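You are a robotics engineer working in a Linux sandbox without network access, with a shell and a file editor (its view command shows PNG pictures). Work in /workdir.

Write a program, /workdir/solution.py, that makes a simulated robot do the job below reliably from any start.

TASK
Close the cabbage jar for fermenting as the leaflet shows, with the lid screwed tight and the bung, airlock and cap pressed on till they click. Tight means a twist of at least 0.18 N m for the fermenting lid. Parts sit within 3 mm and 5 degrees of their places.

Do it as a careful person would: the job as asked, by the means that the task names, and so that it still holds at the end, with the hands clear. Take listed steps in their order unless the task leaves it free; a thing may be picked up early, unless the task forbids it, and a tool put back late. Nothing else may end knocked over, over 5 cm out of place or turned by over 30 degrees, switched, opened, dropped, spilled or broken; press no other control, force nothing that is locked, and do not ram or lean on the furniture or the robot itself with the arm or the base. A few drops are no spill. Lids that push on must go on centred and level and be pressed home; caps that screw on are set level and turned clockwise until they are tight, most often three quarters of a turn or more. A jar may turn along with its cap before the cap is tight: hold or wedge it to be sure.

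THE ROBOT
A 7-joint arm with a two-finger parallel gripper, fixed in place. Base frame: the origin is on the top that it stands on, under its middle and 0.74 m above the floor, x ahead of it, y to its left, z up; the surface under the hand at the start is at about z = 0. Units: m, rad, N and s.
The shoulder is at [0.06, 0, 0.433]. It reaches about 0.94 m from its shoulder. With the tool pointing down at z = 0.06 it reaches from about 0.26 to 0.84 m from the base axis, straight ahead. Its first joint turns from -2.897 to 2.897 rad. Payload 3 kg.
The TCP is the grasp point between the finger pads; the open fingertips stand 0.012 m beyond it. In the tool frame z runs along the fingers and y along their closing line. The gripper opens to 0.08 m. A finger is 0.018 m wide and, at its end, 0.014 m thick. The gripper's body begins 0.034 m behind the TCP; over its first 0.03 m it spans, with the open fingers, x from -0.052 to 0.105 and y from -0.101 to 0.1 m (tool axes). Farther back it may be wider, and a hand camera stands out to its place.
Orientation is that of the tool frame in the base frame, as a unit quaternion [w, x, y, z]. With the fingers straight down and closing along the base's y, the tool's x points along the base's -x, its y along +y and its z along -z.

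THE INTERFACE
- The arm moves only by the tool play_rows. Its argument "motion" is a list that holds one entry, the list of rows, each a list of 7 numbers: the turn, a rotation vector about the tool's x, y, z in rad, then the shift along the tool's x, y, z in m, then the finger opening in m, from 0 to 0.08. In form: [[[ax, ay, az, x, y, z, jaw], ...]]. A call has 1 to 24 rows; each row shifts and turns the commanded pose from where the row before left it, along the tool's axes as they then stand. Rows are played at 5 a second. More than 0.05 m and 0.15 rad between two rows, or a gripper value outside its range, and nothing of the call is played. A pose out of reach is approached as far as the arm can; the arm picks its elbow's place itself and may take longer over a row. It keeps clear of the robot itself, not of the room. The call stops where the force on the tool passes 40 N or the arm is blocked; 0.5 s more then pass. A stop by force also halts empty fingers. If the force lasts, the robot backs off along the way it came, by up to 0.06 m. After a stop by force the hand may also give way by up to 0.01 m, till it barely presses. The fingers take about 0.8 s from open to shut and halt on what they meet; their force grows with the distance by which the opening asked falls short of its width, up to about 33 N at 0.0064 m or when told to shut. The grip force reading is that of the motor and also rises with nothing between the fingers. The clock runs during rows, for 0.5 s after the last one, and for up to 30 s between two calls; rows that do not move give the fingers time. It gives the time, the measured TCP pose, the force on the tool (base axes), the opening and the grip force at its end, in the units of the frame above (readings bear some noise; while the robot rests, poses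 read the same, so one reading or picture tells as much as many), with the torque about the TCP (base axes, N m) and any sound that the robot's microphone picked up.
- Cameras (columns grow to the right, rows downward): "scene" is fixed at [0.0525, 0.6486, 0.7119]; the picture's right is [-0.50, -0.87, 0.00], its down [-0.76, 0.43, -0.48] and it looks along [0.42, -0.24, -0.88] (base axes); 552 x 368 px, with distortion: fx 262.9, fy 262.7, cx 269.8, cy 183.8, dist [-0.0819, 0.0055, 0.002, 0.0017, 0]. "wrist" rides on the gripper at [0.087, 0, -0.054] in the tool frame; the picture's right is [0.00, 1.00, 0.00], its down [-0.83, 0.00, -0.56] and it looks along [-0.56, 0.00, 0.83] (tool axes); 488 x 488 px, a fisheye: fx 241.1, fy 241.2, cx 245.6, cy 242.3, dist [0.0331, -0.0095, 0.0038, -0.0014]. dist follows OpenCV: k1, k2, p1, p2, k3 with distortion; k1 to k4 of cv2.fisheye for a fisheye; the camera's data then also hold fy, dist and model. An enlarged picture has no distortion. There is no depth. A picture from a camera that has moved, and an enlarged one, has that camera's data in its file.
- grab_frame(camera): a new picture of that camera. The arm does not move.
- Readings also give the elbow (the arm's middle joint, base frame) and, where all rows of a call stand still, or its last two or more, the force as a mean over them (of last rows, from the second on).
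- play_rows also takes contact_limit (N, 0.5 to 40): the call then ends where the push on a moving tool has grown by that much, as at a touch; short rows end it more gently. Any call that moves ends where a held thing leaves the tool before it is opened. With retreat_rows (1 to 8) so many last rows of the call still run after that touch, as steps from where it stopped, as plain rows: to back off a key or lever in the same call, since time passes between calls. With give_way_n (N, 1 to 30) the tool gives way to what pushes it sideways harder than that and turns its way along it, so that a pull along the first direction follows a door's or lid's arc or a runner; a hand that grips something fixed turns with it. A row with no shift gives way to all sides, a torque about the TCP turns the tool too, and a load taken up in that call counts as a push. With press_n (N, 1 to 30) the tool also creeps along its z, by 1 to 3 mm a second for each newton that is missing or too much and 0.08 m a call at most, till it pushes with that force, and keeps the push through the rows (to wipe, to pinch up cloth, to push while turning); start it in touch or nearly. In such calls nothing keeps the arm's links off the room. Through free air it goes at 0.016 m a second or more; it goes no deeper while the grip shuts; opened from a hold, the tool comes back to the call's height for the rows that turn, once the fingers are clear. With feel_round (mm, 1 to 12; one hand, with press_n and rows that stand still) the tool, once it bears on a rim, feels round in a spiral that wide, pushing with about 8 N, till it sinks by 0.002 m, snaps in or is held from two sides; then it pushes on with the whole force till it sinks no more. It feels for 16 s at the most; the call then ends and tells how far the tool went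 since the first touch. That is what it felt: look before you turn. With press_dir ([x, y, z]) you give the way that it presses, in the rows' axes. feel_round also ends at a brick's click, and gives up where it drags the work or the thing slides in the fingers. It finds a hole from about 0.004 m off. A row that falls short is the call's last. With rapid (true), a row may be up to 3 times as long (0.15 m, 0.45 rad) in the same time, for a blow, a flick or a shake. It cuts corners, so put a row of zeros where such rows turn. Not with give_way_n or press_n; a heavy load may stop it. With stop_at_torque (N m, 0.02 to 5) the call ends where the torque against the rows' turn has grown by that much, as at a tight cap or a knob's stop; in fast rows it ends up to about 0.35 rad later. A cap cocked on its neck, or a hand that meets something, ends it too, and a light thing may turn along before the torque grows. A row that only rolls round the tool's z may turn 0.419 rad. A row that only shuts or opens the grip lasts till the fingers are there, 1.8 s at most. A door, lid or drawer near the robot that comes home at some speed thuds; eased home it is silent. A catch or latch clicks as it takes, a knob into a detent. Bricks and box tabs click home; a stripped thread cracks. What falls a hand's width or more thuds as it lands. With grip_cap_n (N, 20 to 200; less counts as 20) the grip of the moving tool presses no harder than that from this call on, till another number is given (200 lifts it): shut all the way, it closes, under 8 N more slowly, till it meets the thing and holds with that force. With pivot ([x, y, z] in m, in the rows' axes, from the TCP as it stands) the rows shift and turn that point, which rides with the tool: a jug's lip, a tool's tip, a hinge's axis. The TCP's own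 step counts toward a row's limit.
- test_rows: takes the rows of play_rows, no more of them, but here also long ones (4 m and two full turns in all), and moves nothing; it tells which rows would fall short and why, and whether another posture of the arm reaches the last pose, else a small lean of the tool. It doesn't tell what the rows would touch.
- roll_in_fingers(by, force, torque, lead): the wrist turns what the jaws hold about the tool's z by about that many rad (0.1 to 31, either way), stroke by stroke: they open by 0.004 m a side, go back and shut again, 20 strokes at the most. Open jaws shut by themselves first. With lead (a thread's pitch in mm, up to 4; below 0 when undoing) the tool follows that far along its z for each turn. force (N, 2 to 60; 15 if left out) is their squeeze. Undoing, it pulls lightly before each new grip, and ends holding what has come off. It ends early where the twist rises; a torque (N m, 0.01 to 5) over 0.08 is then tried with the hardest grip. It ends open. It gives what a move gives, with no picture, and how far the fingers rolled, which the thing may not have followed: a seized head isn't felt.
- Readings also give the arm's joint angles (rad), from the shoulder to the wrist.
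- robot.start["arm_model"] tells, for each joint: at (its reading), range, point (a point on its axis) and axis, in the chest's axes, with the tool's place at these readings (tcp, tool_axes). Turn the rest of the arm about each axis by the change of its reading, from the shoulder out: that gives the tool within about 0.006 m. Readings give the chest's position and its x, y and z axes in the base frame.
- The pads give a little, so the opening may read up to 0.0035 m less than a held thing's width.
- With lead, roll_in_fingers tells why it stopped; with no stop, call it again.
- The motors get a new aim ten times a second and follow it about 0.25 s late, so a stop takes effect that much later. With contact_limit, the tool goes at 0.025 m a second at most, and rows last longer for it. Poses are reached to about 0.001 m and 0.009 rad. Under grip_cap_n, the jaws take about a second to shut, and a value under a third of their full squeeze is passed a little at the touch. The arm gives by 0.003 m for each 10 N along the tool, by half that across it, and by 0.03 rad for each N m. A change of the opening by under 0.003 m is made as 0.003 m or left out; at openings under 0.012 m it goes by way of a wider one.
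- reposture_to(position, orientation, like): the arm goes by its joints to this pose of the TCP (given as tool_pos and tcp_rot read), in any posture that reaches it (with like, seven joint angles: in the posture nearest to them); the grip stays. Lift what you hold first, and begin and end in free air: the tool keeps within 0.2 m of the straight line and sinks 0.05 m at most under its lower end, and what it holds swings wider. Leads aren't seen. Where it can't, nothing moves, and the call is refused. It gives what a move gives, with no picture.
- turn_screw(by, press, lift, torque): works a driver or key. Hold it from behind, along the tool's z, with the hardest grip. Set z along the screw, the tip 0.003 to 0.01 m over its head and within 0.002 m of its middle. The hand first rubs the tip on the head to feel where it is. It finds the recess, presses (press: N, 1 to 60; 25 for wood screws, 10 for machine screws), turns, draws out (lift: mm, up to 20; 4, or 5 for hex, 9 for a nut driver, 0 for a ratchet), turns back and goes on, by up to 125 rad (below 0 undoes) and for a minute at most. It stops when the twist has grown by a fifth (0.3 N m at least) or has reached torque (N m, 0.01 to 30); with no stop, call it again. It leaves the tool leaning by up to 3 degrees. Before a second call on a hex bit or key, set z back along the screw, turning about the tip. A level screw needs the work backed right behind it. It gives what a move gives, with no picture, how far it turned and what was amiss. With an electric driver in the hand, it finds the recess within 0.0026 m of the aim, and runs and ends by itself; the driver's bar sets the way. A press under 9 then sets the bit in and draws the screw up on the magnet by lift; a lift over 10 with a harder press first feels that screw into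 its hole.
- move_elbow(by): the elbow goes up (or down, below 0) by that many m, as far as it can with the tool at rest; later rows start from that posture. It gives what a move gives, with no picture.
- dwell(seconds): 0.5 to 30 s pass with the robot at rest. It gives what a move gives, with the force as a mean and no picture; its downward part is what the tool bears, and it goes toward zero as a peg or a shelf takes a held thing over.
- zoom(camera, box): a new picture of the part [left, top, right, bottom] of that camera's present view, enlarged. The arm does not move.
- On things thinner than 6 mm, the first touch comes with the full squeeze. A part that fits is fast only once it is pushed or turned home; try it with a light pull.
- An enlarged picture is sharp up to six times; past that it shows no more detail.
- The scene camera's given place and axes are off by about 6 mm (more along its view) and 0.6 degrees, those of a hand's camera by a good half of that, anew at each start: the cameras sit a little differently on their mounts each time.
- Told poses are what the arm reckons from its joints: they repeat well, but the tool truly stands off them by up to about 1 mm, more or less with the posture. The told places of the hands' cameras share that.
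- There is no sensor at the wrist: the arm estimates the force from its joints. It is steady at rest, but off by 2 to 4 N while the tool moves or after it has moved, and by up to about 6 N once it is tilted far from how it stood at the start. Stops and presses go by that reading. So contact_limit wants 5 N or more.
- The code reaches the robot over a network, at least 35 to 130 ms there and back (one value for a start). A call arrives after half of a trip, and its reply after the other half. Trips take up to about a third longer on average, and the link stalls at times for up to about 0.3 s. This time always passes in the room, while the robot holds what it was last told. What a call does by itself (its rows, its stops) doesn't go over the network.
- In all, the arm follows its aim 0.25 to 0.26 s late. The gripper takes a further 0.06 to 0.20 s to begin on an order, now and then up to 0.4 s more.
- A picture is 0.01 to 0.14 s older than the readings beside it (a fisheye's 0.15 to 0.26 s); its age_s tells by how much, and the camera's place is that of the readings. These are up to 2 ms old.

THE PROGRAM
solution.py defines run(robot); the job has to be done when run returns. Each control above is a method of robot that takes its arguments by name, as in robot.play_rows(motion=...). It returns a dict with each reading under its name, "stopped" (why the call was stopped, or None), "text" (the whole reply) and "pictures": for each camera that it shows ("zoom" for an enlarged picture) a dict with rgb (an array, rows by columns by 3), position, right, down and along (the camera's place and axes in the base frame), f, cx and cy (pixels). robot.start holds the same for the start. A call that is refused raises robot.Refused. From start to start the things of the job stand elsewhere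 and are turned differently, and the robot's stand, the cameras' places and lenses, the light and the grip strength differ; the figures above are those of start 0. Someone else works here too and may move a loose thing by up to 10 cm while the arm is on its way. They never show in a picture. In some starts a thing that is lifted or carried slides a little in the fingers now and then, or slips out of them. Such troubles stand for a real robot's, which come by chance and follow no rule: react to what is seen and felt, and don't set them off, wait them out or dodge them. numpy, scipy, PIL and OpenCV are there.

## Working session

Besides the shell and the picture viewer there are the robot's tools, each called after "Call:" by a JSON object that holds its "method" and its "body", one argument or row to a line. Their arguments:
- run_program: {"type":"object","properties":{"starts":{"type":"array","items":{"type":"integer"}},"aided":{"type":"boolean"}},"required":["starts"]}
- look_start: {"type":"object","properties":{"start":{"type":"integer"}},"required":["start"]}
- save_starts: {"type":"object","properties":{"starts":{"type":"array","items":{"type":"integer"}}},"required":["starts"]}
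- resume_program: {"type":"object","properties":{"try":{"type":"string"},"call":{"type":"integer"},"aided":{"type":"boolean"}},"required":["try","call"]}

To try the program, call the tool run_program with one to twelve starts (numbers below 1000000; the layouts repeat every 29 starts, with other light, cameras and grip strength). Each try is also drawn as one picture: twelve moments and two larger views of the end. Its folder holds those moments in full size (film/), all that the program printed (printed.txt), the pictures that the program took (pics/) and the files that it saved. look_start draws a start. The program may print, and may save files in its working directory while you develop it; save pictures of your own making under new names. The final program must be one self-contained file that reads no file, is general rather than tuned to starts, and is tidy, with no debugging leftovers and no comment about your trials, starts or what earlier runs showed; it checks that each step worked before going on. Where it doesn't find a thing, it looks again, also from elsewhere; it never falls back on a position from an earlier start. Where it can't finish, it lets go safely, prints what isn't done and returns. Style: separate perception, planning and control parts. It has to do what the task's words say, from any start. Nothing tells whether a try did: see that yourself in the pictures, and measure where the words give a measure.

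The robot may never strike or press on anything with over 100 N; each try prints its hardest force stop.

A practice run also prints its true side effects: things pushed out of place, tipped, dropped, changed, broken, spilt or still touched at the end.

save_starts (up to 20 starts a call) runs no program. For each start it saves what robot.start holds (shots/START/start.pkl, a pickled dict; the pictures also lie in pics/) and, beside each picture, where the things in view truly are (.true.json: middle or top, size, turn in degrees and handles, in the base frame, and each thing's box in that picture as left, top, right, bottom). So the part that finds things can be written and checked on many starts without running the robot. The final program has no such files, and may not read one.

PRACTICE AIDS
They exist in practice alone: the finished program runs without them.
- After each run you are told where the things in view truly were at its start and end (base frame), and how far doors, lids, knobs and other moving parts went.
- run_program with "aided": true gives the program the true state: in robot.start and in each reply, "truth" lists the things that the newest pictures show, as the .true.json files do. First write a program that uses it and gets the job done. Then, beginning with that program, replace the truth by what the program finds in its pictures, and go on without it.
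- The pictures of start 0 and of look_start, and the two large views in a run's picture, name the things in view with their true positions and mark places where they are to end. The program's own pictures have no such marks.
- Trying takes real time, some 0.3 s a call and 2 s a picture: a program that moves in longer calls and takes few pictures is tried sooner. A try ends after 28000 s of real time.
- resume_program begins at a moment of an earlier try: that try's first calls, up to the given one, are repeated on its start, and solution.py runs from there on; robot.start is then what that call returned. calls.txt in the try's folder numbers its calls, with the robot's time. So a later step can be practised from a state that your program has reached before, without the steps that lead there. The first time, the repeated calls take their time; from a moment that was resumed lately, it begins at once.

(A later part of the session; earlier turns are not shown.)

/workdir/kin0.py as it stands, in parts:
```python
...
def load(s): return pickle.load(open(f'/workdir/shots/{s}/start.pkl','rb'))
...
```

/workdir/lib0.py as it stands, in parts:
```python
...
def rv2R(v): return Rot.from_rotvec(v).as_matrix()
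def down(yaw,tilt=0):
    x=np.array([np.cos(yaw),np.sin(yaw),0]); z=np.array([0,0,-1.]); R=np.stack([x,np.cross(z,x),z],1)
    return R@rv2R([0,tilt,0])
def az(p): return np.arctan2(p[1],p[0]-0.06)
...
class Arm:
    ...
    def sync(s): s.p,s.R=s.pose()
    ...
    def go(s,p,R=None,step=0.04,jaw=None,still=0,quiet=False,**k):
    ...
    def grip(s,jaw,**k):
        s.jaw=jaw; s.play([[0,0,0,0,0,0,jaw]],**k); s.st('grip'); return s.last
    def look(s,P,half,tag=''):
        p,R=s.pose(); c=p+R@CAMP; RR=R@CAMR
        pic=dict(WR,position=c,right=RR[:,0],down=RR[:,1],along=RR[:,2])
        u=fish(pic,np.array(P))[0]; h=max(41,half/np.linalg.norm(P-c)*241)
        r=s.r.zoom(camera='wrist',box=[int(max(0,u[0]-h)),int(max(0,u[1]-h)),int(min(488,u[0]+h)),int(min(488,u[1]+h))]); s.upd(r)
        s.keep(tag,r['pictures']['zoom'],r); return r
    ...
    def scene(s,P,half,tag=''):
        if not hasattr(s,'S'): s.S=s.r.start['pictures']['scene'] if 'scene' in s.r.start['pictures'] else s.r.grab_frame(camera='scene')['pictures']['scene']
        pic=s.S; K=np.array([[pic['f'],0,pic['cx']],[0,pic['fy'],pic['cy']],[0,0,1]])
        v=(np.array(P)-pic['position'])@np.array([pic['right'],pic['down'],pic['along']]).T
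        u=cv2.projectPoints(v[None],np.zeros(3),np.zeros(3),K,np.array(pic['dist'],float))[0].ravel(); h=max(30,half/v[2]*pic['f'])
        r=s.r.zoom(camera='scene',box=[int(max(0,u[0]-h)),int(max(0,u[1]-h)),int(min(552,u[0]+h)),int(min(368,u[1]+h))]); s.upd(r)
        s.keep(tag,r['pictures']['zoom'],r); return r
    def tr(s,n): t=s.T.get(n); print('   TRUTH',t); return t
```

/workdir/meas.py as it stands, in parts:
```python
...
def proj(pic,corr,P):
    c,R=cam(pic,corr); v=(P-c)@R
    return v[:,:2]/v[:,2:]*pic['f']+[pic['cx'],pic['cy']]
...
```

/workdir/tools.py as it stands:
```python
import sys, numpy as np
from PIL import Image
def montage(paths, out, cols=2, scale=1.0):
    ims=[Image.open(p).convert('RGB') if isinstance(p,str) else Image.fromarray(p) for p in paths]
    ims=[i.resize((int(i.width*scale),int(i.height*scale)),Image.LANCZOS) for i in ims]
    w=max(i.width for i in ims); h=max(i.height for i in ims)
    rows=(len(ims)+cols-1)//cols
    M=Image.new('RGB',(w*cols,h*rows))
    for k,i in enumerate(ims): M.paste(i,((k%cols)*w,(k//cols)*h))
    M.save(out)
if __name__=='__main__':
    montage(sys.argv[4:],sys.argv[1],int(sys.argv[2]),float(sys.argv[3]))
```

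View /workdir/tmp/m1.png

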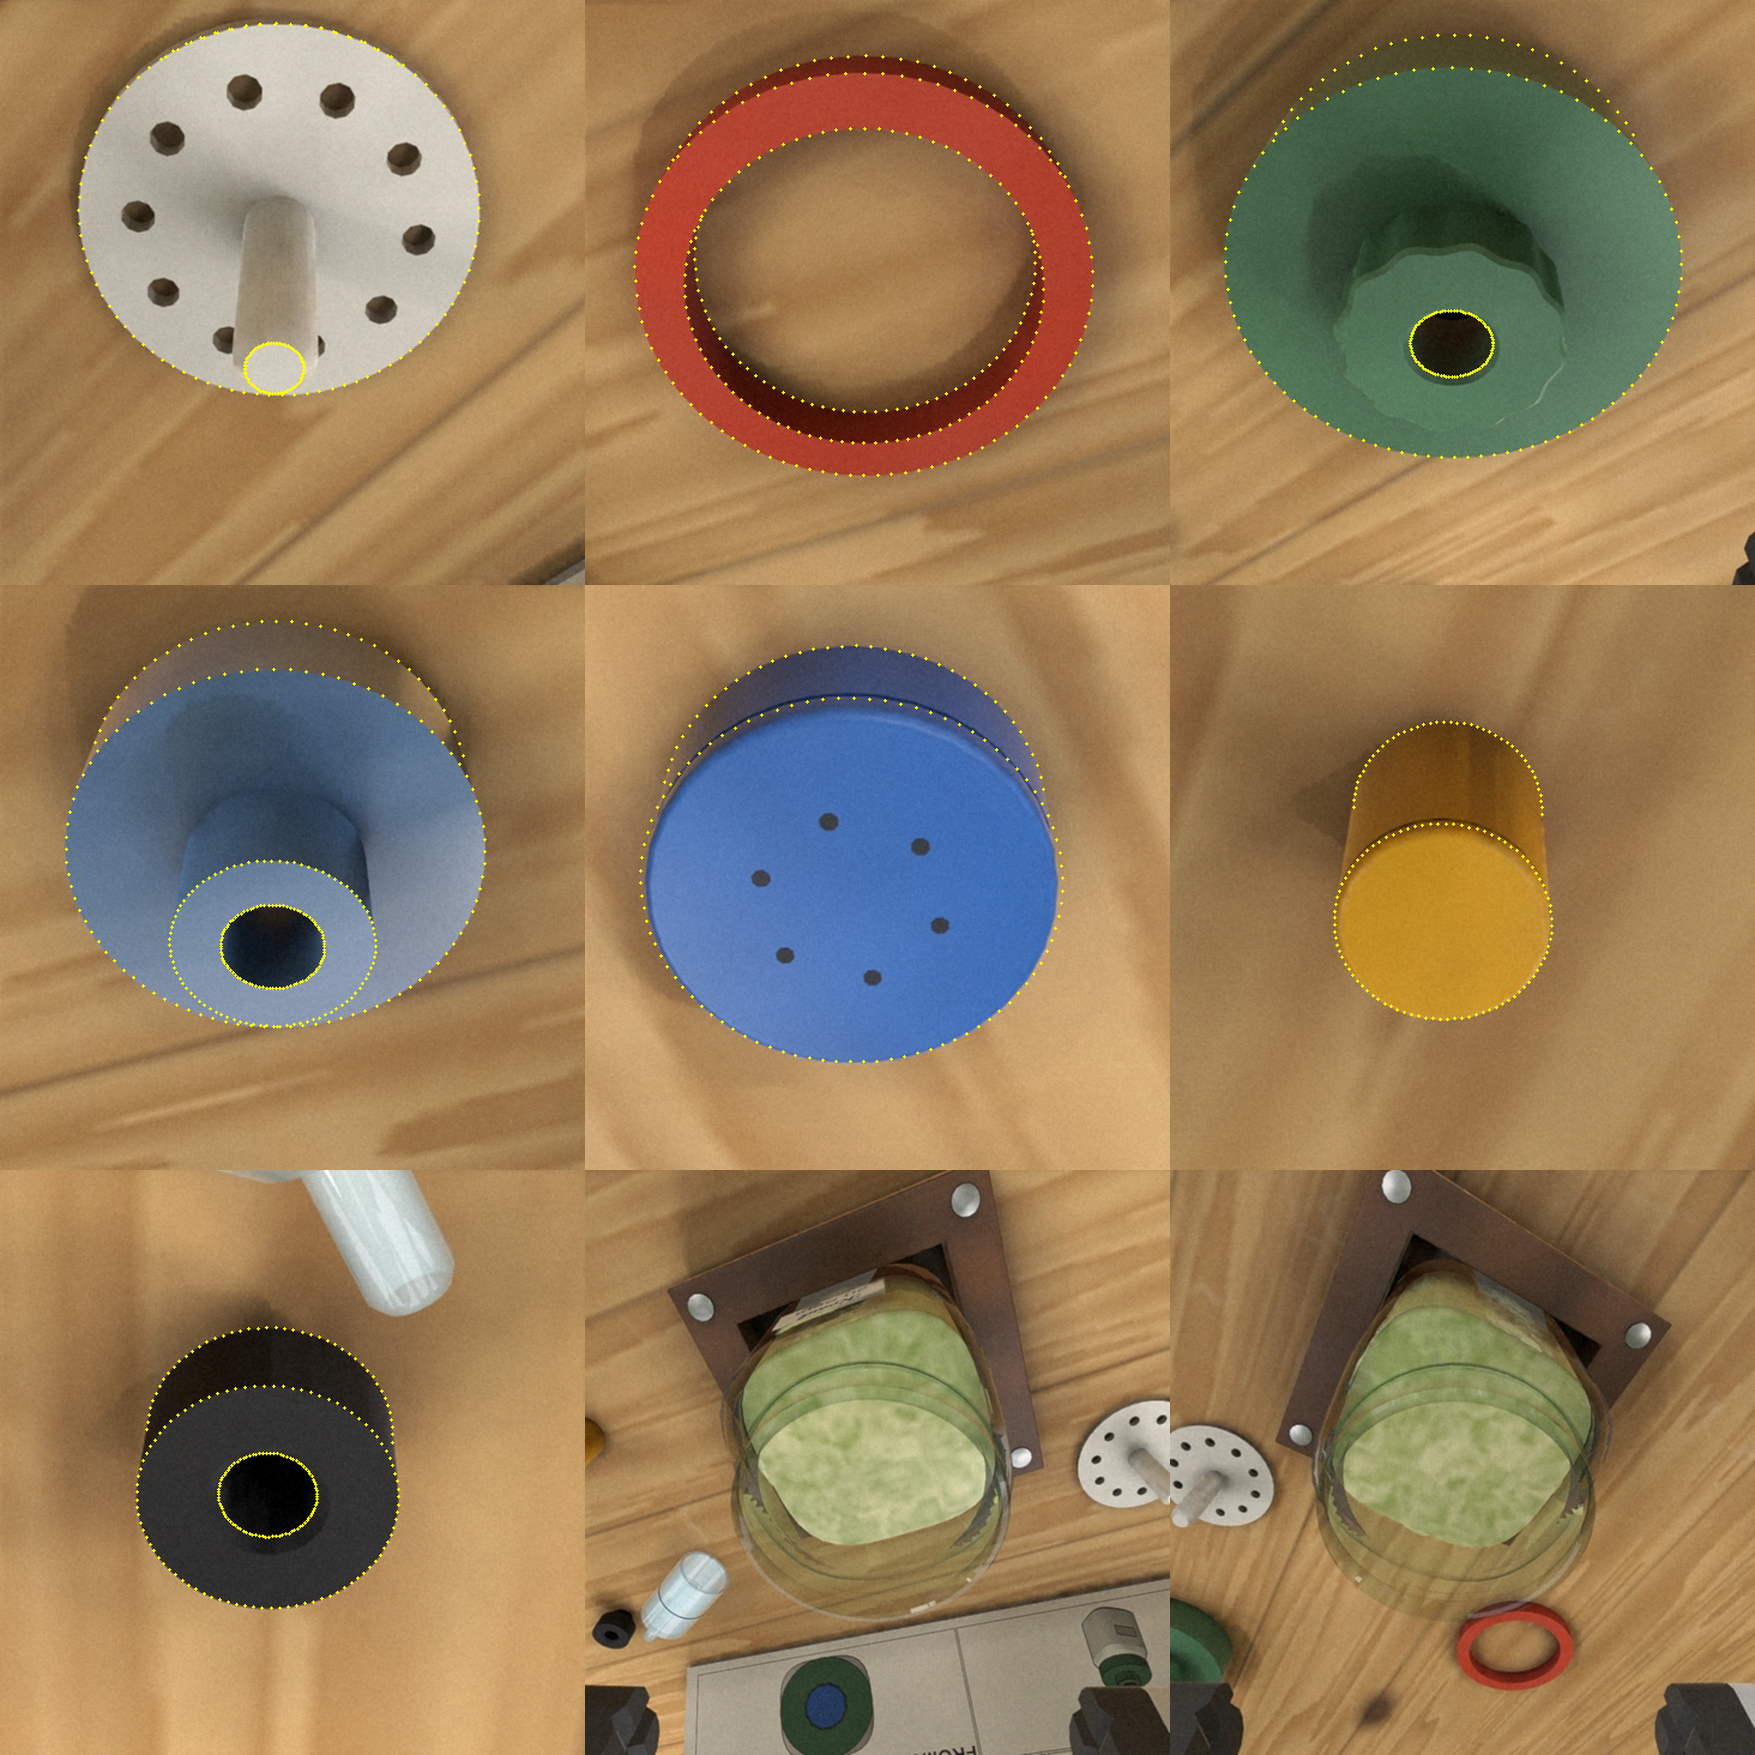

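```bash
cd /workdir; cat > body.py <<'EOF'
POS={'follower disc':(0.4876,-0.3526),'rim seal':(0.5256,-0.1206),'fermenting lid':(0.6504,-0.352),'stoneware weight':(0.7777,-0.1375),'airlock cap':(-0.0683,-0.3605),'airlock bell':(0.1912,-0.2361),'rubber bung':(0.1264,-0.3639)}
J=np.array([0.36,-0.255])
def present(a,half,tag,off=0.02):
    p0,R0=a.p.copy(),a.R.copy()
    a.go([0.40,-0.33,0.45],down(np.pi-0.7),quiet=True); p1,R1=a.p.copy(),a.R.copy()
    R=rv2R(np.array([-0.87,0.49,0])*1.75)@R1
    a.go([0.34,-0.45,0.55],R,still=2)
    a.scene(a.p+a.R[:,2]*off,half,tag)
    a.go(p1,R1,quiet=True)
def run(robot):
    a=Arm(robot)
    for n,z,w,off,jaw in [('follower disc',0.040,0.011,0,0.04),('stoneware weight',0.036,0.028,0,0.06),('rim seal',0.014,0.009,0.0385,0.03),('fermenting lid',0.040,0.042,0,0.07),('rubber bung',0.022,0.025,0,0.045),('airlock bell',0.034,0.023,0,0.045),('airlock cap',0.018,0.04,0,0.06)]:
        c=np.array([*POS[n],0]); R=down(az(c)+np.pi); g=c+R[:,1]*off
        a.go([*a.p[:2],0.3],quiet=True); a.go([g[0],g[1],0.25],R,quiet=True,jaw=jaw)
        a.go([g[0],g[1],z+0.01],quiet=True); a.sync(); a.go([g[0],g[1],z],still=2)
        a.look(c+[0,0,0.02],0.05,n+' pre')
        a.grip(0.0); a.go([g[0],g[1],z+0.06],still=3)
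        a.look(c+[0,0,0.08],0.05,n+' held'); a.tr(n)
        a.go([g[0],g[1],0.3],quiet=True)
        present(a,0.06 if w*1+off>0.04 or 'air' not in n and 'bung' not in n else 0.035,n+' under')
        a.go([g[0],g[1],0.25],R,quiet=True); a.go([g[0],g[1],z+0.01],quiet=True); a.go([g[0],g[1],z-0.003],contact_limit=6); a.grip(jaw); a.go([g[0],g[1],0.25],quiet=True)
EOF
cat lib0.py body.py > solution.py
```

```text
(no output)
```

Call:
{"method": "run_program", "body": {
  "starts": [13],
  "aided": true
}}

```text
start 13: the program ran to its end; ended at 210 s after 126 calls; force stops 2, the hardest at 93 N; side effects: none; picture: runs/007_start13/film.png
truly, at the start (base frame, m): follower disc middle [0.487, -0.353, 0.025], turned -88.0 degrees; stoneware weight middle [0.778, -0.138, 0.02], turned -135.0 degrees; rim seal middle [0.526, -0.121, 0.006], turned 115.0 degrees; airlock bell middle [0.191, -0.236, 0.016], turned 126.0 degrees; fermenting lid middle [0.65, -0.352, 0.021], turned 87.0 degrees; rubber bung middle [0.126, -0.364, 0.011], turned -21.0 degrees; airlock middle [0.181, -0.357, 0.017], turned -150.0 degrees; airlock cap middle [-0.069, -0.36, 0.008], turned 46.0 degrees
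truly, at the end (base frame, m): follower disc middle [0.487, -0.354, 0.025], turned -86.0 degrees; stoneware weight middle [0.776, -0.138, 0.02], turned -134.0 degrees; rim seal middle [0.527, -0.12, 0.006], turned 115.0 degrees; airlock bell middle [0.19, -0.236, 0.016], turned 121.0 degrees; fermenting lid middle [0.649, -0.352, 0.021], turned 78.0 degrees; rubber bung middle [0.126, -0.364, 0.011], turned -12.0 degrees; airlock middle [0.199, -0.343, 0.017], turned 120.0 degrees; airlock cap middle [-0.069, -0.36, 0.008], turned 46.0 degrees; drying block middle [0.03, -0.24, 0.011], turned -180.0 degrees; green cabbage middle [-0.22, -0.59, 0.068], turned -180.0 degrees; kraut spoon middle [-0.04, -0.63, 0.008], turned -168.0 degrees
.1  0.   3.5] [ 0.1 -0.1  0.1] F [1.8, -0.6, -0.1] T [0.02, 0.11, -0.1] o 0.0217 43.3 stopped in row 1: the force on the tool changed by as much as was asked; the commanded pose now lies on the row's line, as far along as the tool got {'stops so far': '2, the hardest at 93 N', 'stopped in row 1': "the force on the tool changed by as much as was asked; the commanded pose now lies on the row's line, as far along as the tool got"}
grip t 176.3 p [0.1911, -0.2361, 0.0344] e [ 0.   0.  -0.1] [0. 0. 0.] F [1.6, -0.9, -1.3] T [0.01, 0.13, -0.12] o 0.0445 0.1  {'mean force': [1.63, -0.94, -1.14], 'stops so far': '2, the hardest at 93 N'}
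go t 184.3 p [-0.0684, -0.3604, 0.0185] e [-0.1  0.1  0.5] [-0.1 -0.1  0. ] F [1.3, 0.4, -1.4] T [-0.06, 0.09, -0.04] o 0.0604 0.1  {'mean force': [1.13, 0.25, -1.51], 'stops so far': '2, the hardest at 93 N'}
grip t 185.9 p [-0.0684, -0.3604, 0.0186] e [-0.1  0.1  0.6] [-0.1 -0.1  0. ] F [1.3, 0.3, -1.2] T [-0.05, 0.07, -0.04] o 0.0388 42.7  {'mean force': [1.27, 0.34, -1.26], 'stops so far': '2, the hardest at 93 N'}
go t 187.5 p [-0.0681, -0.3599, 0.0781] e [0.2 0.6 0.1] [-0.1 -0.1  0. ] F [0.8, 1.0, -1.9] T [-0.22, -0.06, -0.19] o 0.0388 43.0  {'mean force': [0.9, 1.12, -1.61], 'stops so far': '2, the hardest at 93 N'}
   TRUTH {'name': 'airlock cap', 'centre': [-0.068, -0.359, 0.067], 'size': [0.04, 0.04, 0.015], 'yaw': 46.0, 'tilt': 0, 'foot_top_z': [0.059, 0.075]}
go t 193.4 p [0.4011, -0.3323, 0.4501] e [ 1.1 -2.3  0.1] [-0.  -0.  -0.1] F [1.1, -1.1, -2.6] T [-0.06, 0.07, -0.15] o 0.0388 41.7  {'stops so far': '2, the hardest at 93 N'}
go t 197.7 p [0.3407, -0.4493, 0.5496] e [ 0.7  0.7 -0.4] [ 0.2  0.1 -0.1] F [0.7, 0.4, -1.0] T [0.15, -0.02, 0.21] o 0.0388 42.4  {'mean force': [2.34, 1.46, -1.79], 'stops so far': '2, the hardest at 93 N'}
go t 207.5 p [-0.0687, -0.3604, 0.0212] e [-0.4  0.1  6.2] [ 0.1  0.1 -0. ] F [-0.3, 0.5, -1.6] T [-0.12, -0.04, -0.31] o 0.0388 41.9 stopped in row 1: the force on the tool changed by as much as was asked; the commanded pose now lies on the row's line, as far along as the tool got {'stops so far': '2, the hardest at 93 N', 'stopped in row 1': "the force on the tool changed by as much as was asked; the commanded pose now lies on the row's line, as far along as the tool got"}
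grip t 208.4 p [-0.0687, -0.3603, 0.0211] e [ 0.   0.1 -0.1] [-0.1 -0.1  0. ] F [-0.3, 0.5, -1.5] T [-0.11, -0.02, -0.31] o 0.0597 0.0  {'mean force': [-0.28, 0.54, -1.38], 'stops so far': '2, the hardest at 93 N'}
```

```bash
cd /workdir; cat > show.py <<'EOF'
import pickle,sys,glob,cv2,numpy as np
from tools import montage
d=sorted(glob.glob('runs/*'))[-1] if sys.argv[1]=='-' else glob.glob(f'runs/{sys.argv[1]}*')[0]
S=pickle.load(open(d+'/shots.pkl','rb')); ims=[]
for i,s in enumerate(S):
    if sys.argv[4:] and not any(k in s['tag'] for k in sys.argv[4:]): continue
    im=s['pic']['rgb'].copy(); cv2.putText(im,f"{i} {s['tag']}",(4,16),0,0.55,(255,0,255),2); ims.append(im)
montage(ims,'tmp/m1.png',int(sys.argv[2]),float(sys.argv[3]))
EOF
python3 show.py - 4 0.95 under held; grep -v TRUTH $(ls -d runs/* | tail -1)/printed.txt | cut -c1-200 | head -24
```

```text
go t 6.8 p [0.4876, -0.3528, 0.04] e [ 0.  -0.2  0. ] [0. 0. 0.] F [-0.9, -0.5, -2.1] T [-0.16, 0.02, -0.15] o 0.0399 0.0  {'mean force': [-0.59, -0.45, -1.86]}
grip t 8.1 p [0.4876, -0.3528, 0.0401] e [ 0.  -0.2  0.1] [0. 0. 0.] F [-0.9, -0.4, -1.8] T [-0.16, 0.03, -0.17] o 0.0118 43.3  {'mean force': [-0.95, -0.46, -1.93]}
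go t 9.7 p [0.4874, -0.3523, 0.0999] e [-0.2  0.3 -0.1] [0. 0. 0.] F [0.9, -0.1, -2.9] T [-0.15, 0.06, -0.1] o 0.0118 42.8  {'mean force': [0.67, 0.01, -2.46]}
go t 13.1 p [0.3993, -0.3281, 0.4503] e [-0.7  1.9  0.3] [-0.3 -0.1  0.2] F [0.2, 0.2, -1.8] T [-0.03, -0.01, -0.28] o 0.0118 43.1  
go t 16.7 p [0.3407, -0.4498, 0.5499] e [ 0.7  0.2 -0.1] [ 0.2  0.3 -0.4] F [2.0, -0.6, -3.2] T [-0.06, -0.05, -0.02] o 0.0118 42.6  {'mean force': [1.75, -0.47, -2.63]}
go t 24.8 p [0.4873, -0.3532, 0.0401] e [-0.3 -0.6  3.1] [ 0.1  0.1 -0.2] F [1.7, 1.3, -0.6] T [-0.37, 0.16, -0.08] o 0.0118 43.1 stopped in row 1: the force on the tool changed by as much as was aske
grip t 26.0 p [0.4872, -0.3531, 0.04] e [-0.1  0.1 -0.1] [0. 0. 0.] F [1.6, 1.5, -1.2] T [-0.37, 0.14, -0.08] o 0.0395 0.0  {'mean force': [1.6, 1.49, -1.12]}
go t 34.6 p [0.778, -0.1382, 0.0361] e [ 0.3 -0.7  0.1] [-0.1  0.   0. ] F [0.5, 1.6, -1.8] T [-0.28, 0.1, -0.13] o 0.0597 0.1  {'mean force': [0.71, 1.06, -1.62]}
grip t 35.9 p [0.7781, -0.1381, 0.0361] e [ 0.4 -0.6  0.1] [ 0.1 -0.  -0. ] F [-0.1, 2.0, -2.5] T [-0.27, 0.05, -0.11] o 0.0274 43.1  {'mean force': [0.15, 1.73, -2.14]}
go t 37.5 p [0.7778, -0.138, 0.0959] e [ 0.1 -0.5 -0.1] [-0.1  0.   0. ] F [0.2, -1.2, -2.2] T [0.13, -0.07, 0.0] o 0.0274 42.9  {'mean force': [0.15, -1.01, -2.38]}
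go t 46.0 p [0.3403, -0.4519, 0.5498] e [ 0.3 -1.9 -0.2] [0.3 0.1 0.1] F [0.6, -0.4, -1.7] T [0.31, 0.07, 0.23] o 0.0274 43.1  {'mean force': [0.7, -0.05, -1.61]}
go t 55.5 p [0.777, -0.1377, 0.0364] e [-0.7 -0.2  3.4] [0.2 0.1 0.1] F [1.8, 0.0, -2.5] T [-0.08, 0.3, -0.07] o 0.0274 42.8 stopped in row 1: the force on the tool changed by as much as was asked; th
grip t 56.7 p [0.777, -0.1377, 0.0363] e [ 0.   0.  -0.1] [0. 0. 0.] F [1.6, 0.1, -1.7] T [-0.06, 0.25, -0.06] o 0.06 0.0  {'mean force': [1.68, 0.13, -1.83]}
go t 64.5 p [0.535, -0.0832, 0.0144] e [-0.3  0.1  0.4] [0. 0. 0.] F [-0.6, -0.7, -2.2] T [-0.1, -0.15, -0.04] o 0.03 0.0  {'mean force': [-0.32, -0.67, -1.94]}
grip t 65.7 p [0.535, -0.083, 0.0145] e [-0.3  0.3  0.5] [-0.6 -0.  -0. ] F [0.3, 0.2, -1.3] T [-0.11, -0.17, 0.01] o 0.0087 43.5  {'mean force': [0.02, -0.26, -1.62]}
go t 67.3 p [0.5353, -0.0832, 0.0735] e [ 0.   0.1 -0.5] [-0.6 -0.  -0. ] F [1.7, 1.0, -2.8] T [-0.21, 0.09, -0.25] o 0.0087 43.0  {'mean force': [1.45, 0.83, -2.36]}
go t 71.5 p [0.3987, -0.3276, 0.4516] e [-1.3  2.4  1.6] [-0.2  0.1 -0.3] F [0.2, 0.2, -3.1] T [-0.06, -0.12, 0.01] o 0.0087 42.7  
go t 75.1 p [0.3396, -0.4499, 0.5498] e [-0.4  0.1 -0.2] [-0.2 -0.2  0.3] F [1.8, 0.4, -1.4] T [0.14, -0.01, 0.18] o 0.0087 43.0  {'mean force': [2.11, 0.28, -1.24]}
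go t 84.2 p [0.536, -0.0828, 0.0144] e [0.7 0.5 3.4] [0. 0. 0.] F [0.5, 2.0, -2.1] T [-0.29, 0.07, -0.02] o 0.0087 43.0 stopped in row 1: the force on the tool changed by as much as was asked; the com
grip t 85.2 p [0.536, -0.0828, 0.0144] e [0. 0. 0.] [0. 0. 0.] F [0.5, 2.0, -2.3] T [-0.3, 0.06, 0.0] o 0.0296 0.2  {'mean force': [0.51, 1.95, -2.13]}
go t 94.5 p [0.6501, -0.3533, 0.04] e [-0.3 -1.3  0. ] [-0.  -0.1 -0. ] F [-0.6, 0.3, -0.9] T [-0.31, -0.16, -0.11] o 0.0699 0.1  {'mean force': [0.57, -0.13, -0.26]}
grip t 96.3 p [0.65, -0.3533, 0.0398] e [-0.4 -1.3 -0.2] [-0.  -0.1 -0. ] F [-0.6, 0.6, -0.9] T [-0.32, -0.18, -0.1] o 0.0441 43.1  {'mean force': [-0.6, 0.43, -0.73]}
go t 97.9 p [0.6499, -0.3527, 0.0996] e [-0.5 -0.7 -0.4] [-0.  -0.1 -0. ] F [0.9, 0.1, -2.3] T [-0.2, -0.01, -0.09] o 0.0441 42.7  {'mean force': [0.7, 0.16, -2.01]}
go t 99.5 p [0.6485, -0.3516, 0.2994] e [-1.9  0.4 -0.6] [0. 0. 0.] F [0.3, 0.1, -1.6] T [-0.04, 0.03, -0.13] o 0.0441 42.5  
```

View /workdir/tmp/m1.png

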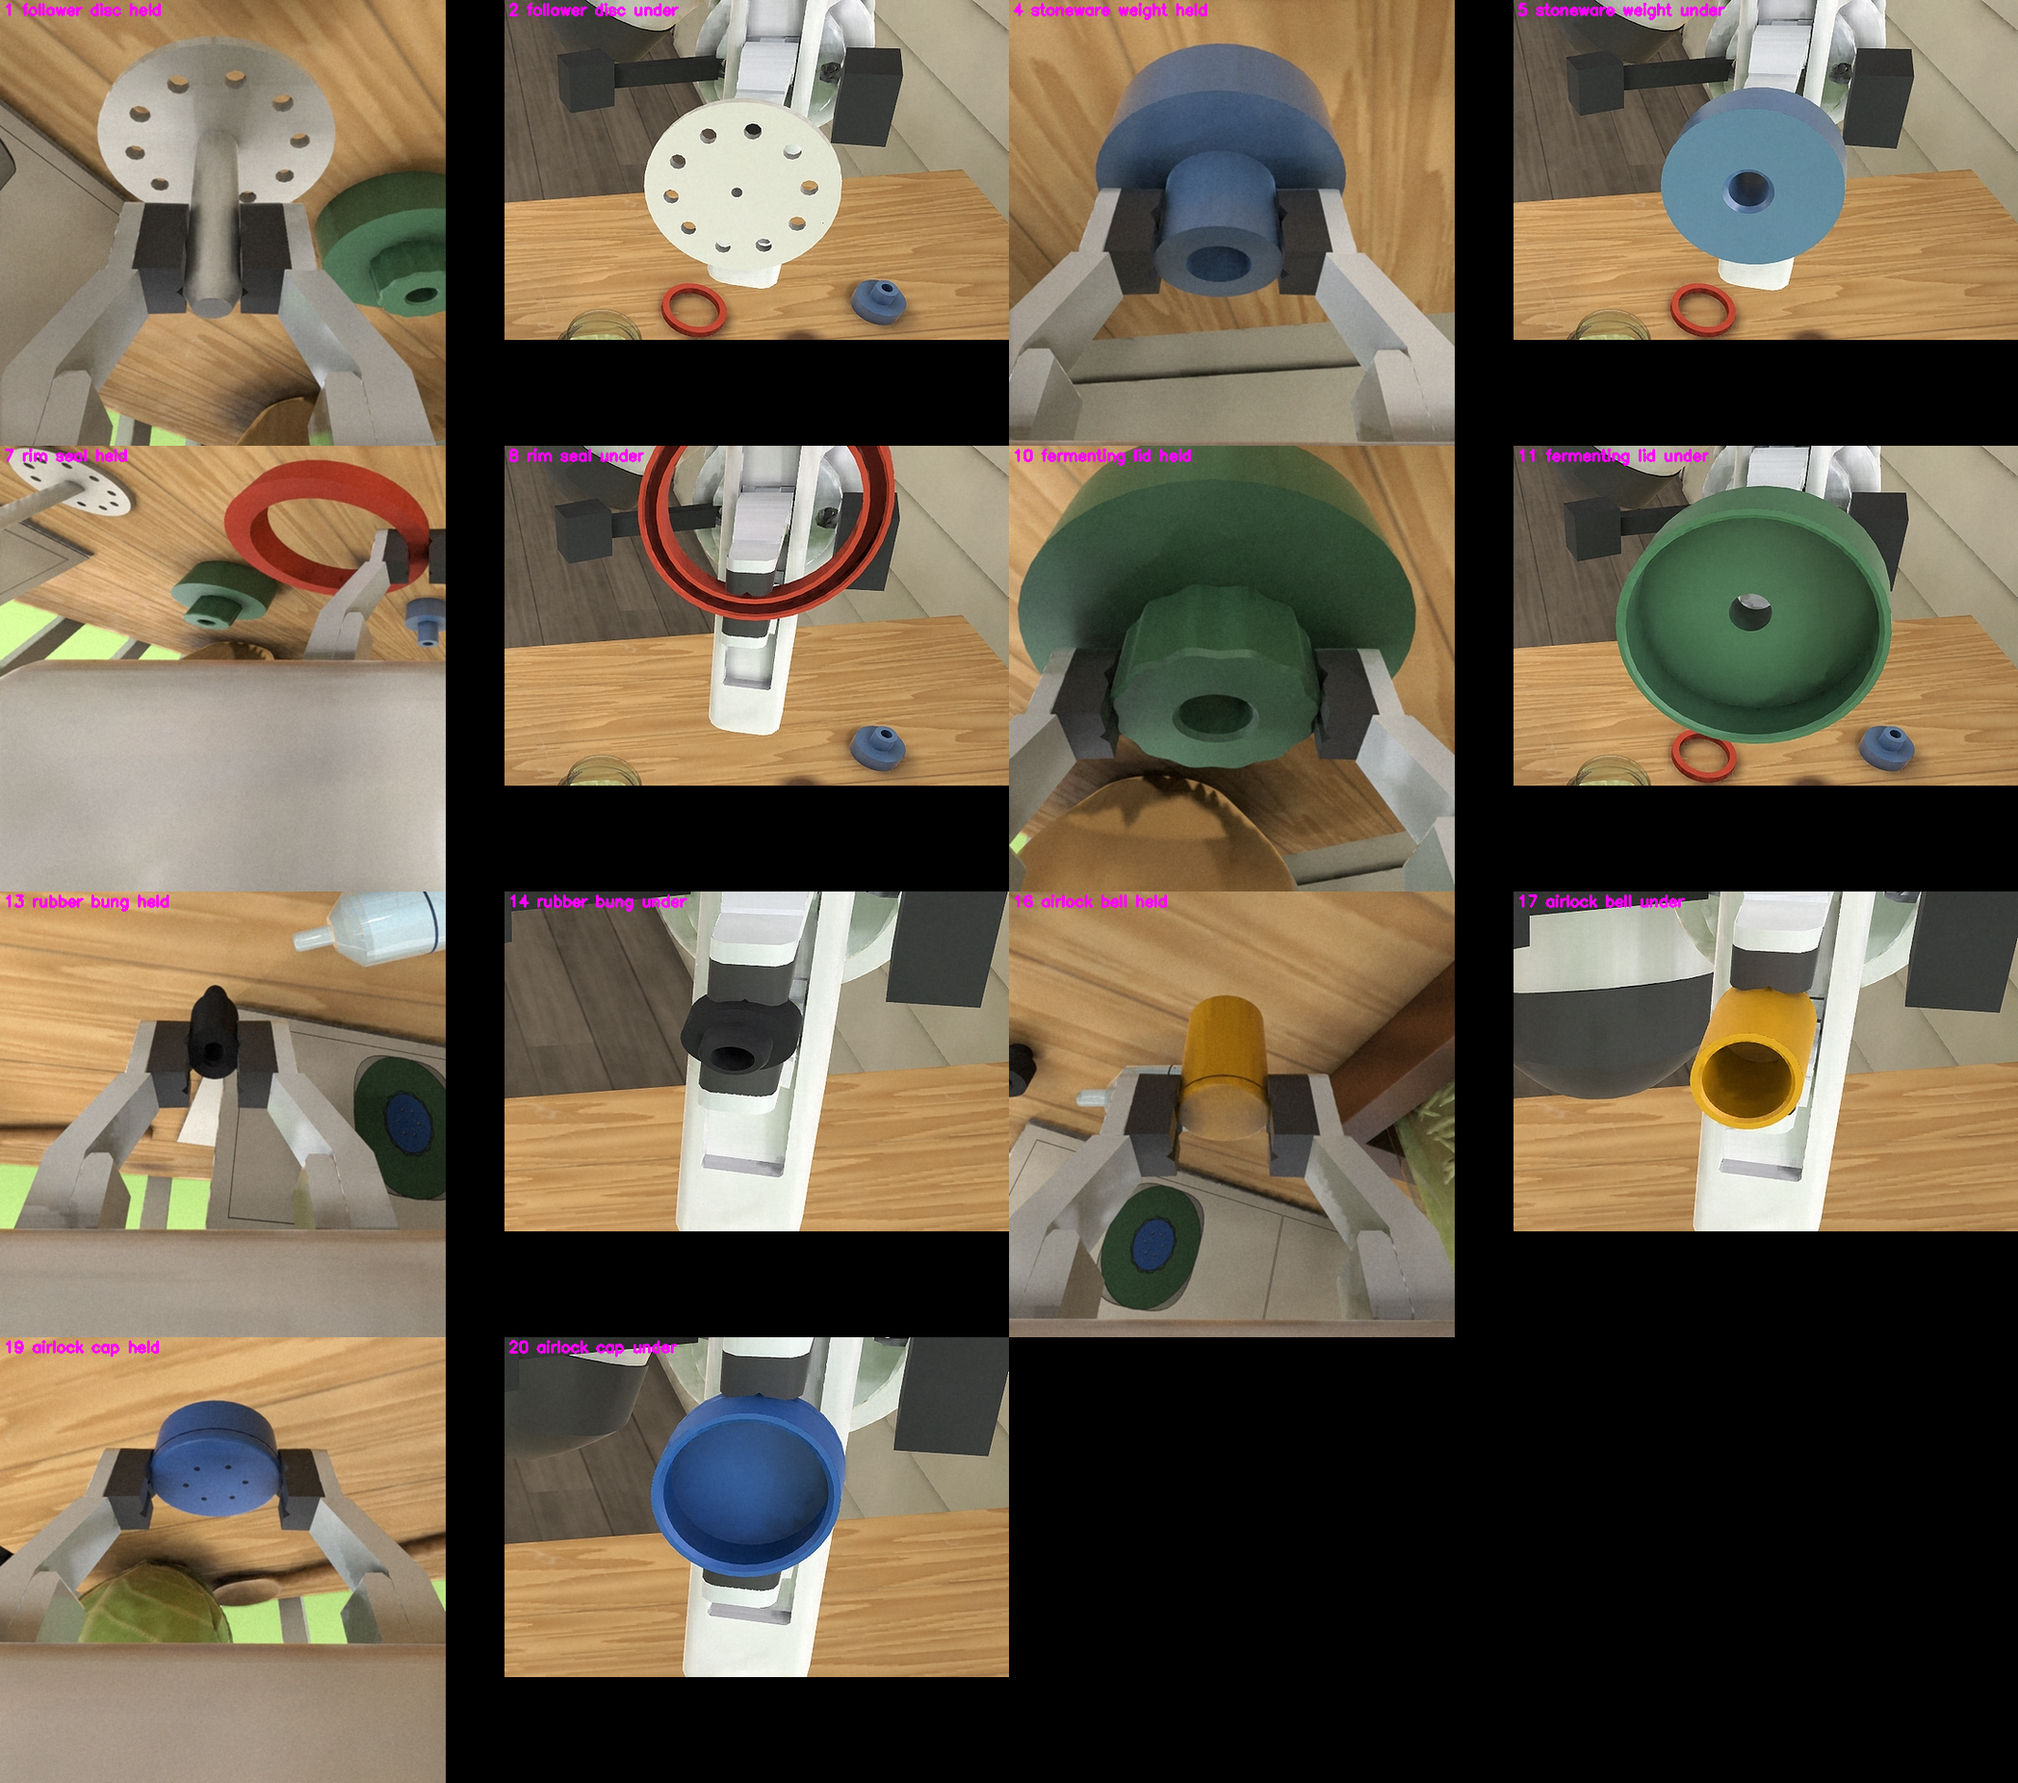

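```bash
cd /workdir; d=$(ls -d runs/* | tail -1); grep -v TRUTH $d/printed.txt | cut -c1-330 | sed -n 27,44p;  python3 show.py - 4 0.9 pre
```

```text
go t 114.1 p [0.6506, -0.3519, 0.0402] e [0.2 0.1 3.2] [-0.1  0.  -0. ] F [1.4, -0.3, -0.5] T [-0.03, 0.06, -0.07] o 0.0433 39.8 stopped in row 1: the force on the tool changed by as much as was asked; the commanded pose now lies on the row's line, as far along as the tool got {'stopped in row 1': "the force on the tool changed 
grip t 115.3 p [0.6506, -0.3519, 0.0401] e [ 0.   0.  -0.1] [0. 0. 0.] F [1.4, -0.2, -0.8] T [0.01, 0.05, -0.07] o 0.0695 0.1  {'mean force': [1.34, -0.26, -0.8]}
go t 121.6 p [0.1274, -0.3633, 0.2523] e [1.  0.6 2.3] [-0.2  0.1 -0.1] F [2.6, 0.7, -1.8] T [-0.11, 0.2, -0.02] o 0.0445 0.0  
go t 123.6 p [0.1234, -0.3635, 0.0371] e [-3.   0.4  5.1] [ 0.4  0.4 -0.1] F [-0.1, 0.6, 1.1] T [-0.18, -0.05, -0.04] o 0.0414 0.0 stopped in row 6: the force on the tool passed its limit at 78 N (the readings are from after the stop); the commanded pose is now the measured one {'stops so far': '1, the hardest at 78 N', 'stopped
go t 124.7 p [0.1257, -0.3647, 0.0256] e [-0.7 -0.8  3.6] [0. 0. 0.] F [0.1, 0.3, -1.4] T [-0.03, -0.11, 0.0] o 0.0445 0.1 stopped in row 3: the force on the tool passed its limit at 93 N (the readings are from after the stop); the commanded pose is now the measured one {'mean force': [-0.3, 0.27, 6.28], 'stops so far': '2, the 
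grip t 126.3 p [0.1255, -0.3646, 0.0256] e [-0.2  0.1  0. ] [0. 0. 0.] F [0.2, -1.3, -2.5] T [0.11, -0.06, -0.01] o 0.0133 42.8  {'mean force': [0.34, -0.85, -2.45], 'stops so far': '2, the hardest at 93 N'}
go t 127.9 p [0.1261, -0.363, 0.0822] e [-0.3  0.9  0.2] [0. 0. 0.] F [0.6, -0.2, -2.3] T [-0.05, -0.03, -0.13] o 0.0133 42.8  {'mean force': [0.25, 0.18, -1.75], 'stops so far': '2, the hardest at 93 N'}
go t 135.6 p [0.3387, -0.4489, 0.5507] e [-1.3  1.1  0.7] [ 0.2 -0.   0.2] F [1.4, 0.4, -1.2] T [0.17, -0.06, 0.21] o 0.0133 42.6  {'mean force': [1.37, 0.35, -1.03], 'stops so far': '2, the hardest at 93 N'}
go t 144.7 p [0.1266, -0.3631, 0.0251] e [0.2 0.8 6.1] [ 0.1 -0.2  0.2] F [-0.8, 0.6, 0.6] T [-0.02, -0.05, -0.1] o 0.0133 42.7 stopped in row 1: the force on the tool changed by as much as was asked; the commanded pose now lies on the row's line, as far along as the tool got {'stops so far': '2, the hardest at 93 N', 'stopped i
grip t 145.8 p [0.1263, -0.3637, 0.0251] e [-0.3 -0.6  0. ] [0. 0. 0.] F [-1.1, -0.3, -0.4] T [-0.02, -0.1, -0.11] o 0.0452 0.1  {'mean force': [-0.99, -0.02, -0.26], 'stops so far': '2, the hardest at 93 N'}
go t 155.7 p [0.1911, -0.2365, 0.0341] e [-0.1 -0.4  0.1] [0.  0.  0.1] F [0.4, -0.2, -1.5] T [-0.09, 0.1, -0.06] o 0.0452 0.0  {'mean force': [1.11, -0.58, -1.81], 'stops so far': '2, the hardest at 93 N'}
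grip t 157.3 p [0.1911, -0.2365, 0.0341] e [-0.1 -0.4  0.1] [0.  0.  0.1] F [0.6, -0.2, -1.5] T [-0.1, 0.11, -0.07] o 0.0217 43.3  {'mean force': [0.46, -0.23, -1.46], 'stops so far': '2, the hardest at 93 N'}
go t 158.8 p [0.1917, -0.2364, 0.0943] e [ 0.5 -0.3  0.3] [0.  0.  0.1] F [0.9, 0.2, -1.7] T [-0.12, 0.1, -0.24] o 0.0217 42.8  {'mean force': [0.78, 0.37, -1.19], 'stops so far': '2, the hardest at 93 N'}
go t 166.4 p [0.3415, -0.45, 0.5493] e [ 1.5 -0.  -0.7] [0.1 0.2 0.2] F [1.1, 0.5, -1.3] T [0.15, -0.11, 0.24] o 0.0217 42.9  {'mean force': [1.52, 0.24, -1.71], 'stops so far': '2, the hardest at 93 N'}
go t 175.3 p [0.1911, -0.2361, 0.0345] e [-0.1  0.   3.5] [ 0.1 -0.1  0.1] F [1.8, -0.6, -0.1] T [0.02, 0.11, -0.1] o 0.0217 43.3 stopped in row 1: the force on the tool changed by as much as was asked; the commanded pose now lies on the row's line, as far along as the tool got {'stops so far': '2, the hardest at 93 N', 'stopped
grip t 176.3 p [0.1911, -0.2361, 0.0344] e [ 0.   0.  -0.1] [0. 0. 0.] F [1.6, -0.9, -1.3] T [0.01, 0.13, -0.12] o 0.0445 0.1  {'mean force': [1.63, -0.94, -1.14], 'stops so far': '2, the hardest at 93 N'}
go t 184.3 p [-0.0684, -0.3604, 0.0185] e [-0.1  0.1  0.5] [-0.1 -0.1  0. ] F [1.3, 0.4, -1.4] T [-0.06, 0.09, -0.04] o 0.0604 0.1  {'mean force': [1.13, 0.25, -1.51], 'stops so far': '2, the hardest at 93 N'}
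grip t 185.9 p [-0.0684, -0.3604, 0.0186] e [-0.1  0.1  0.6] [-0.1 -0.1  0. ] F [1.3, 0.3, -1.2] T [-0.05, 0.07, -0.04] o 0.0388 42.7  {'mean force': [1.27, 0.34, -1.26], 'stops so far': '2, the hardest at 93 N'}
```

View /workdir/tmp/m1.png

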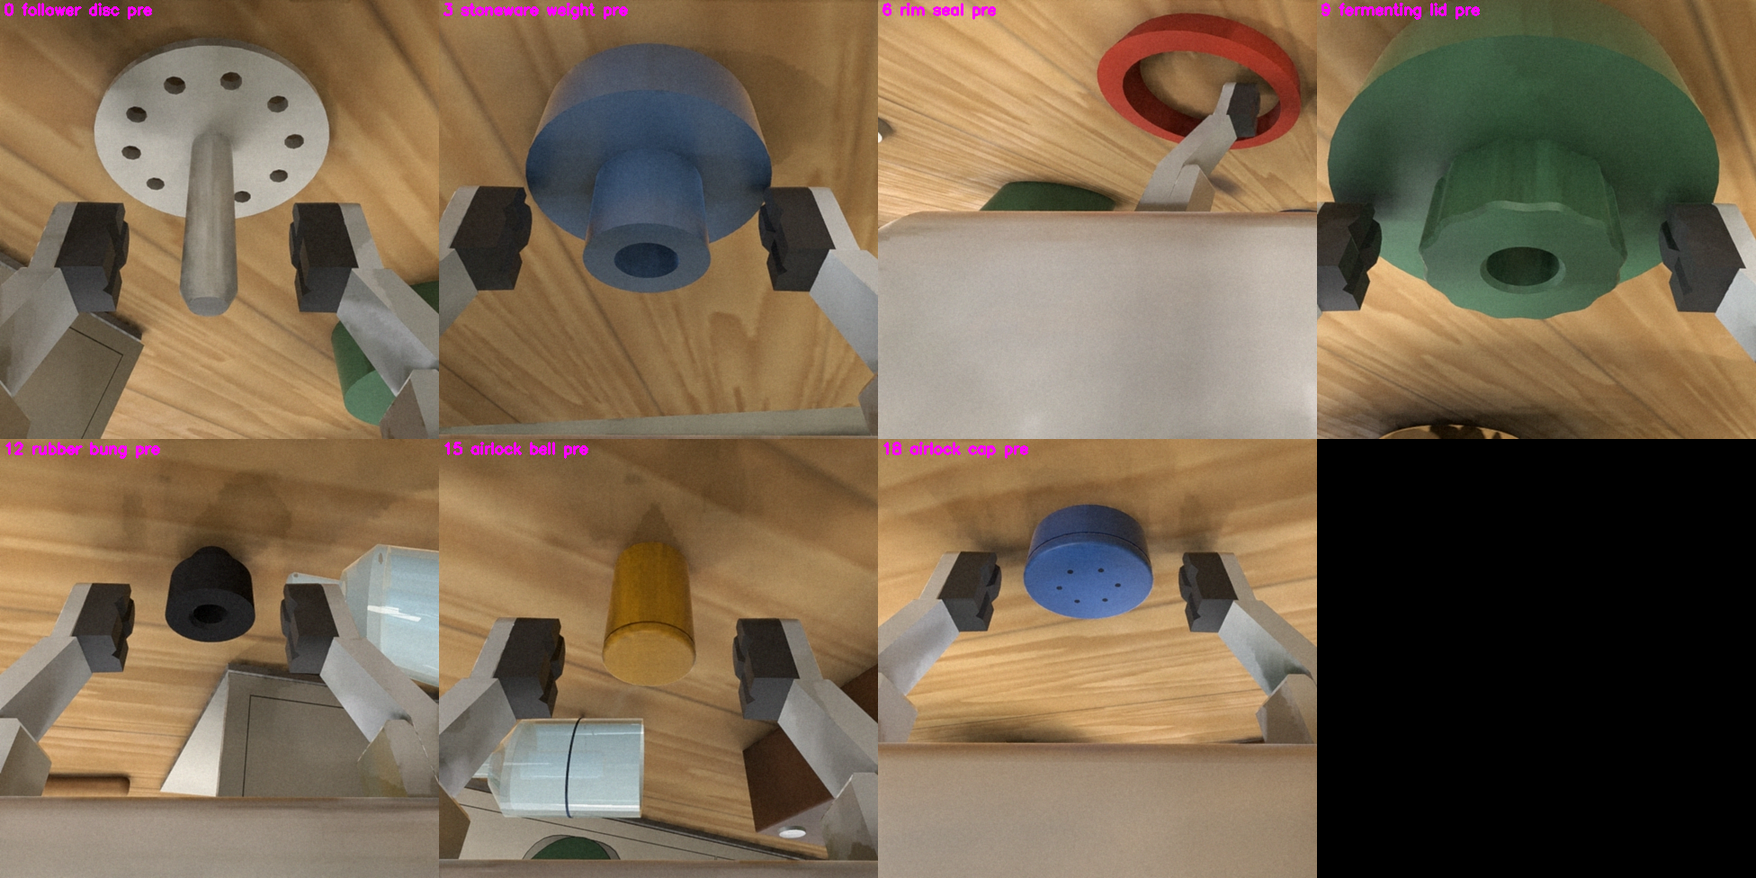

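```bash
cd /workdir; cat > meas2.py <<'EOF'
from meas import *
corr=np.array([2.3,2.27,7.3,8.9,1.2,-6.6])/1000
S=pickle.load(open('runs/006_start13/shots.pkl','rb'))
def ortho(pic,c,z,half,n=800,ex=np.array([1.,0,0]),ey=np.array([0,-1.,0])):
    g=(np.arange(n)+.5-n/2)*2*half/n; X,Y=np.meshgrid(g,g)
    P=np.array([c[0],c[1],z])+X[...,None]*ex+Y[...,None]*ey
    u=proj(pic,corr,P.reshape(-1,3)).reshape(n,n,2).astype(np.float32)
    return cv2.remap(pic['rgb'],u[...,0],u[...,1],cv2.INTER_CUBIC)
def grid(im,half,step=0.01):
    n=len(im); im=im.copy()
    for k in np.arange(-int(half/step),int(half/step)+1):
        for j in np.arange(-int(half/step),int(half/step)+1):
            cv2.circle(im,(int(n/2+k*step/half*n/2),int(n/2+j*step/half*n/2)),2 if k*j==0 else 1,(255,0,0),-1)
    return im
if __name__=='__main__':
    J=(0.36,-0.255); V=[s['pic'] for s in S if s['tag']=='cabbage jar']
    ims=[]
    for z,half in ((0.148,0.05),(0.096,0.05),(0.036,0.1)):
        a=[ortho(v,J,z,half,600) for v in V]
        ims+= [grid(a[1],half),grid(a[3],half),grid((np.mean([a[0],a[1],a[3]],0)).astype(np.uint8),half)]
    montage(ims,'tmp/m1.png',3,1)
EOF
python3 meas2.py
```

```text
(no output)
```

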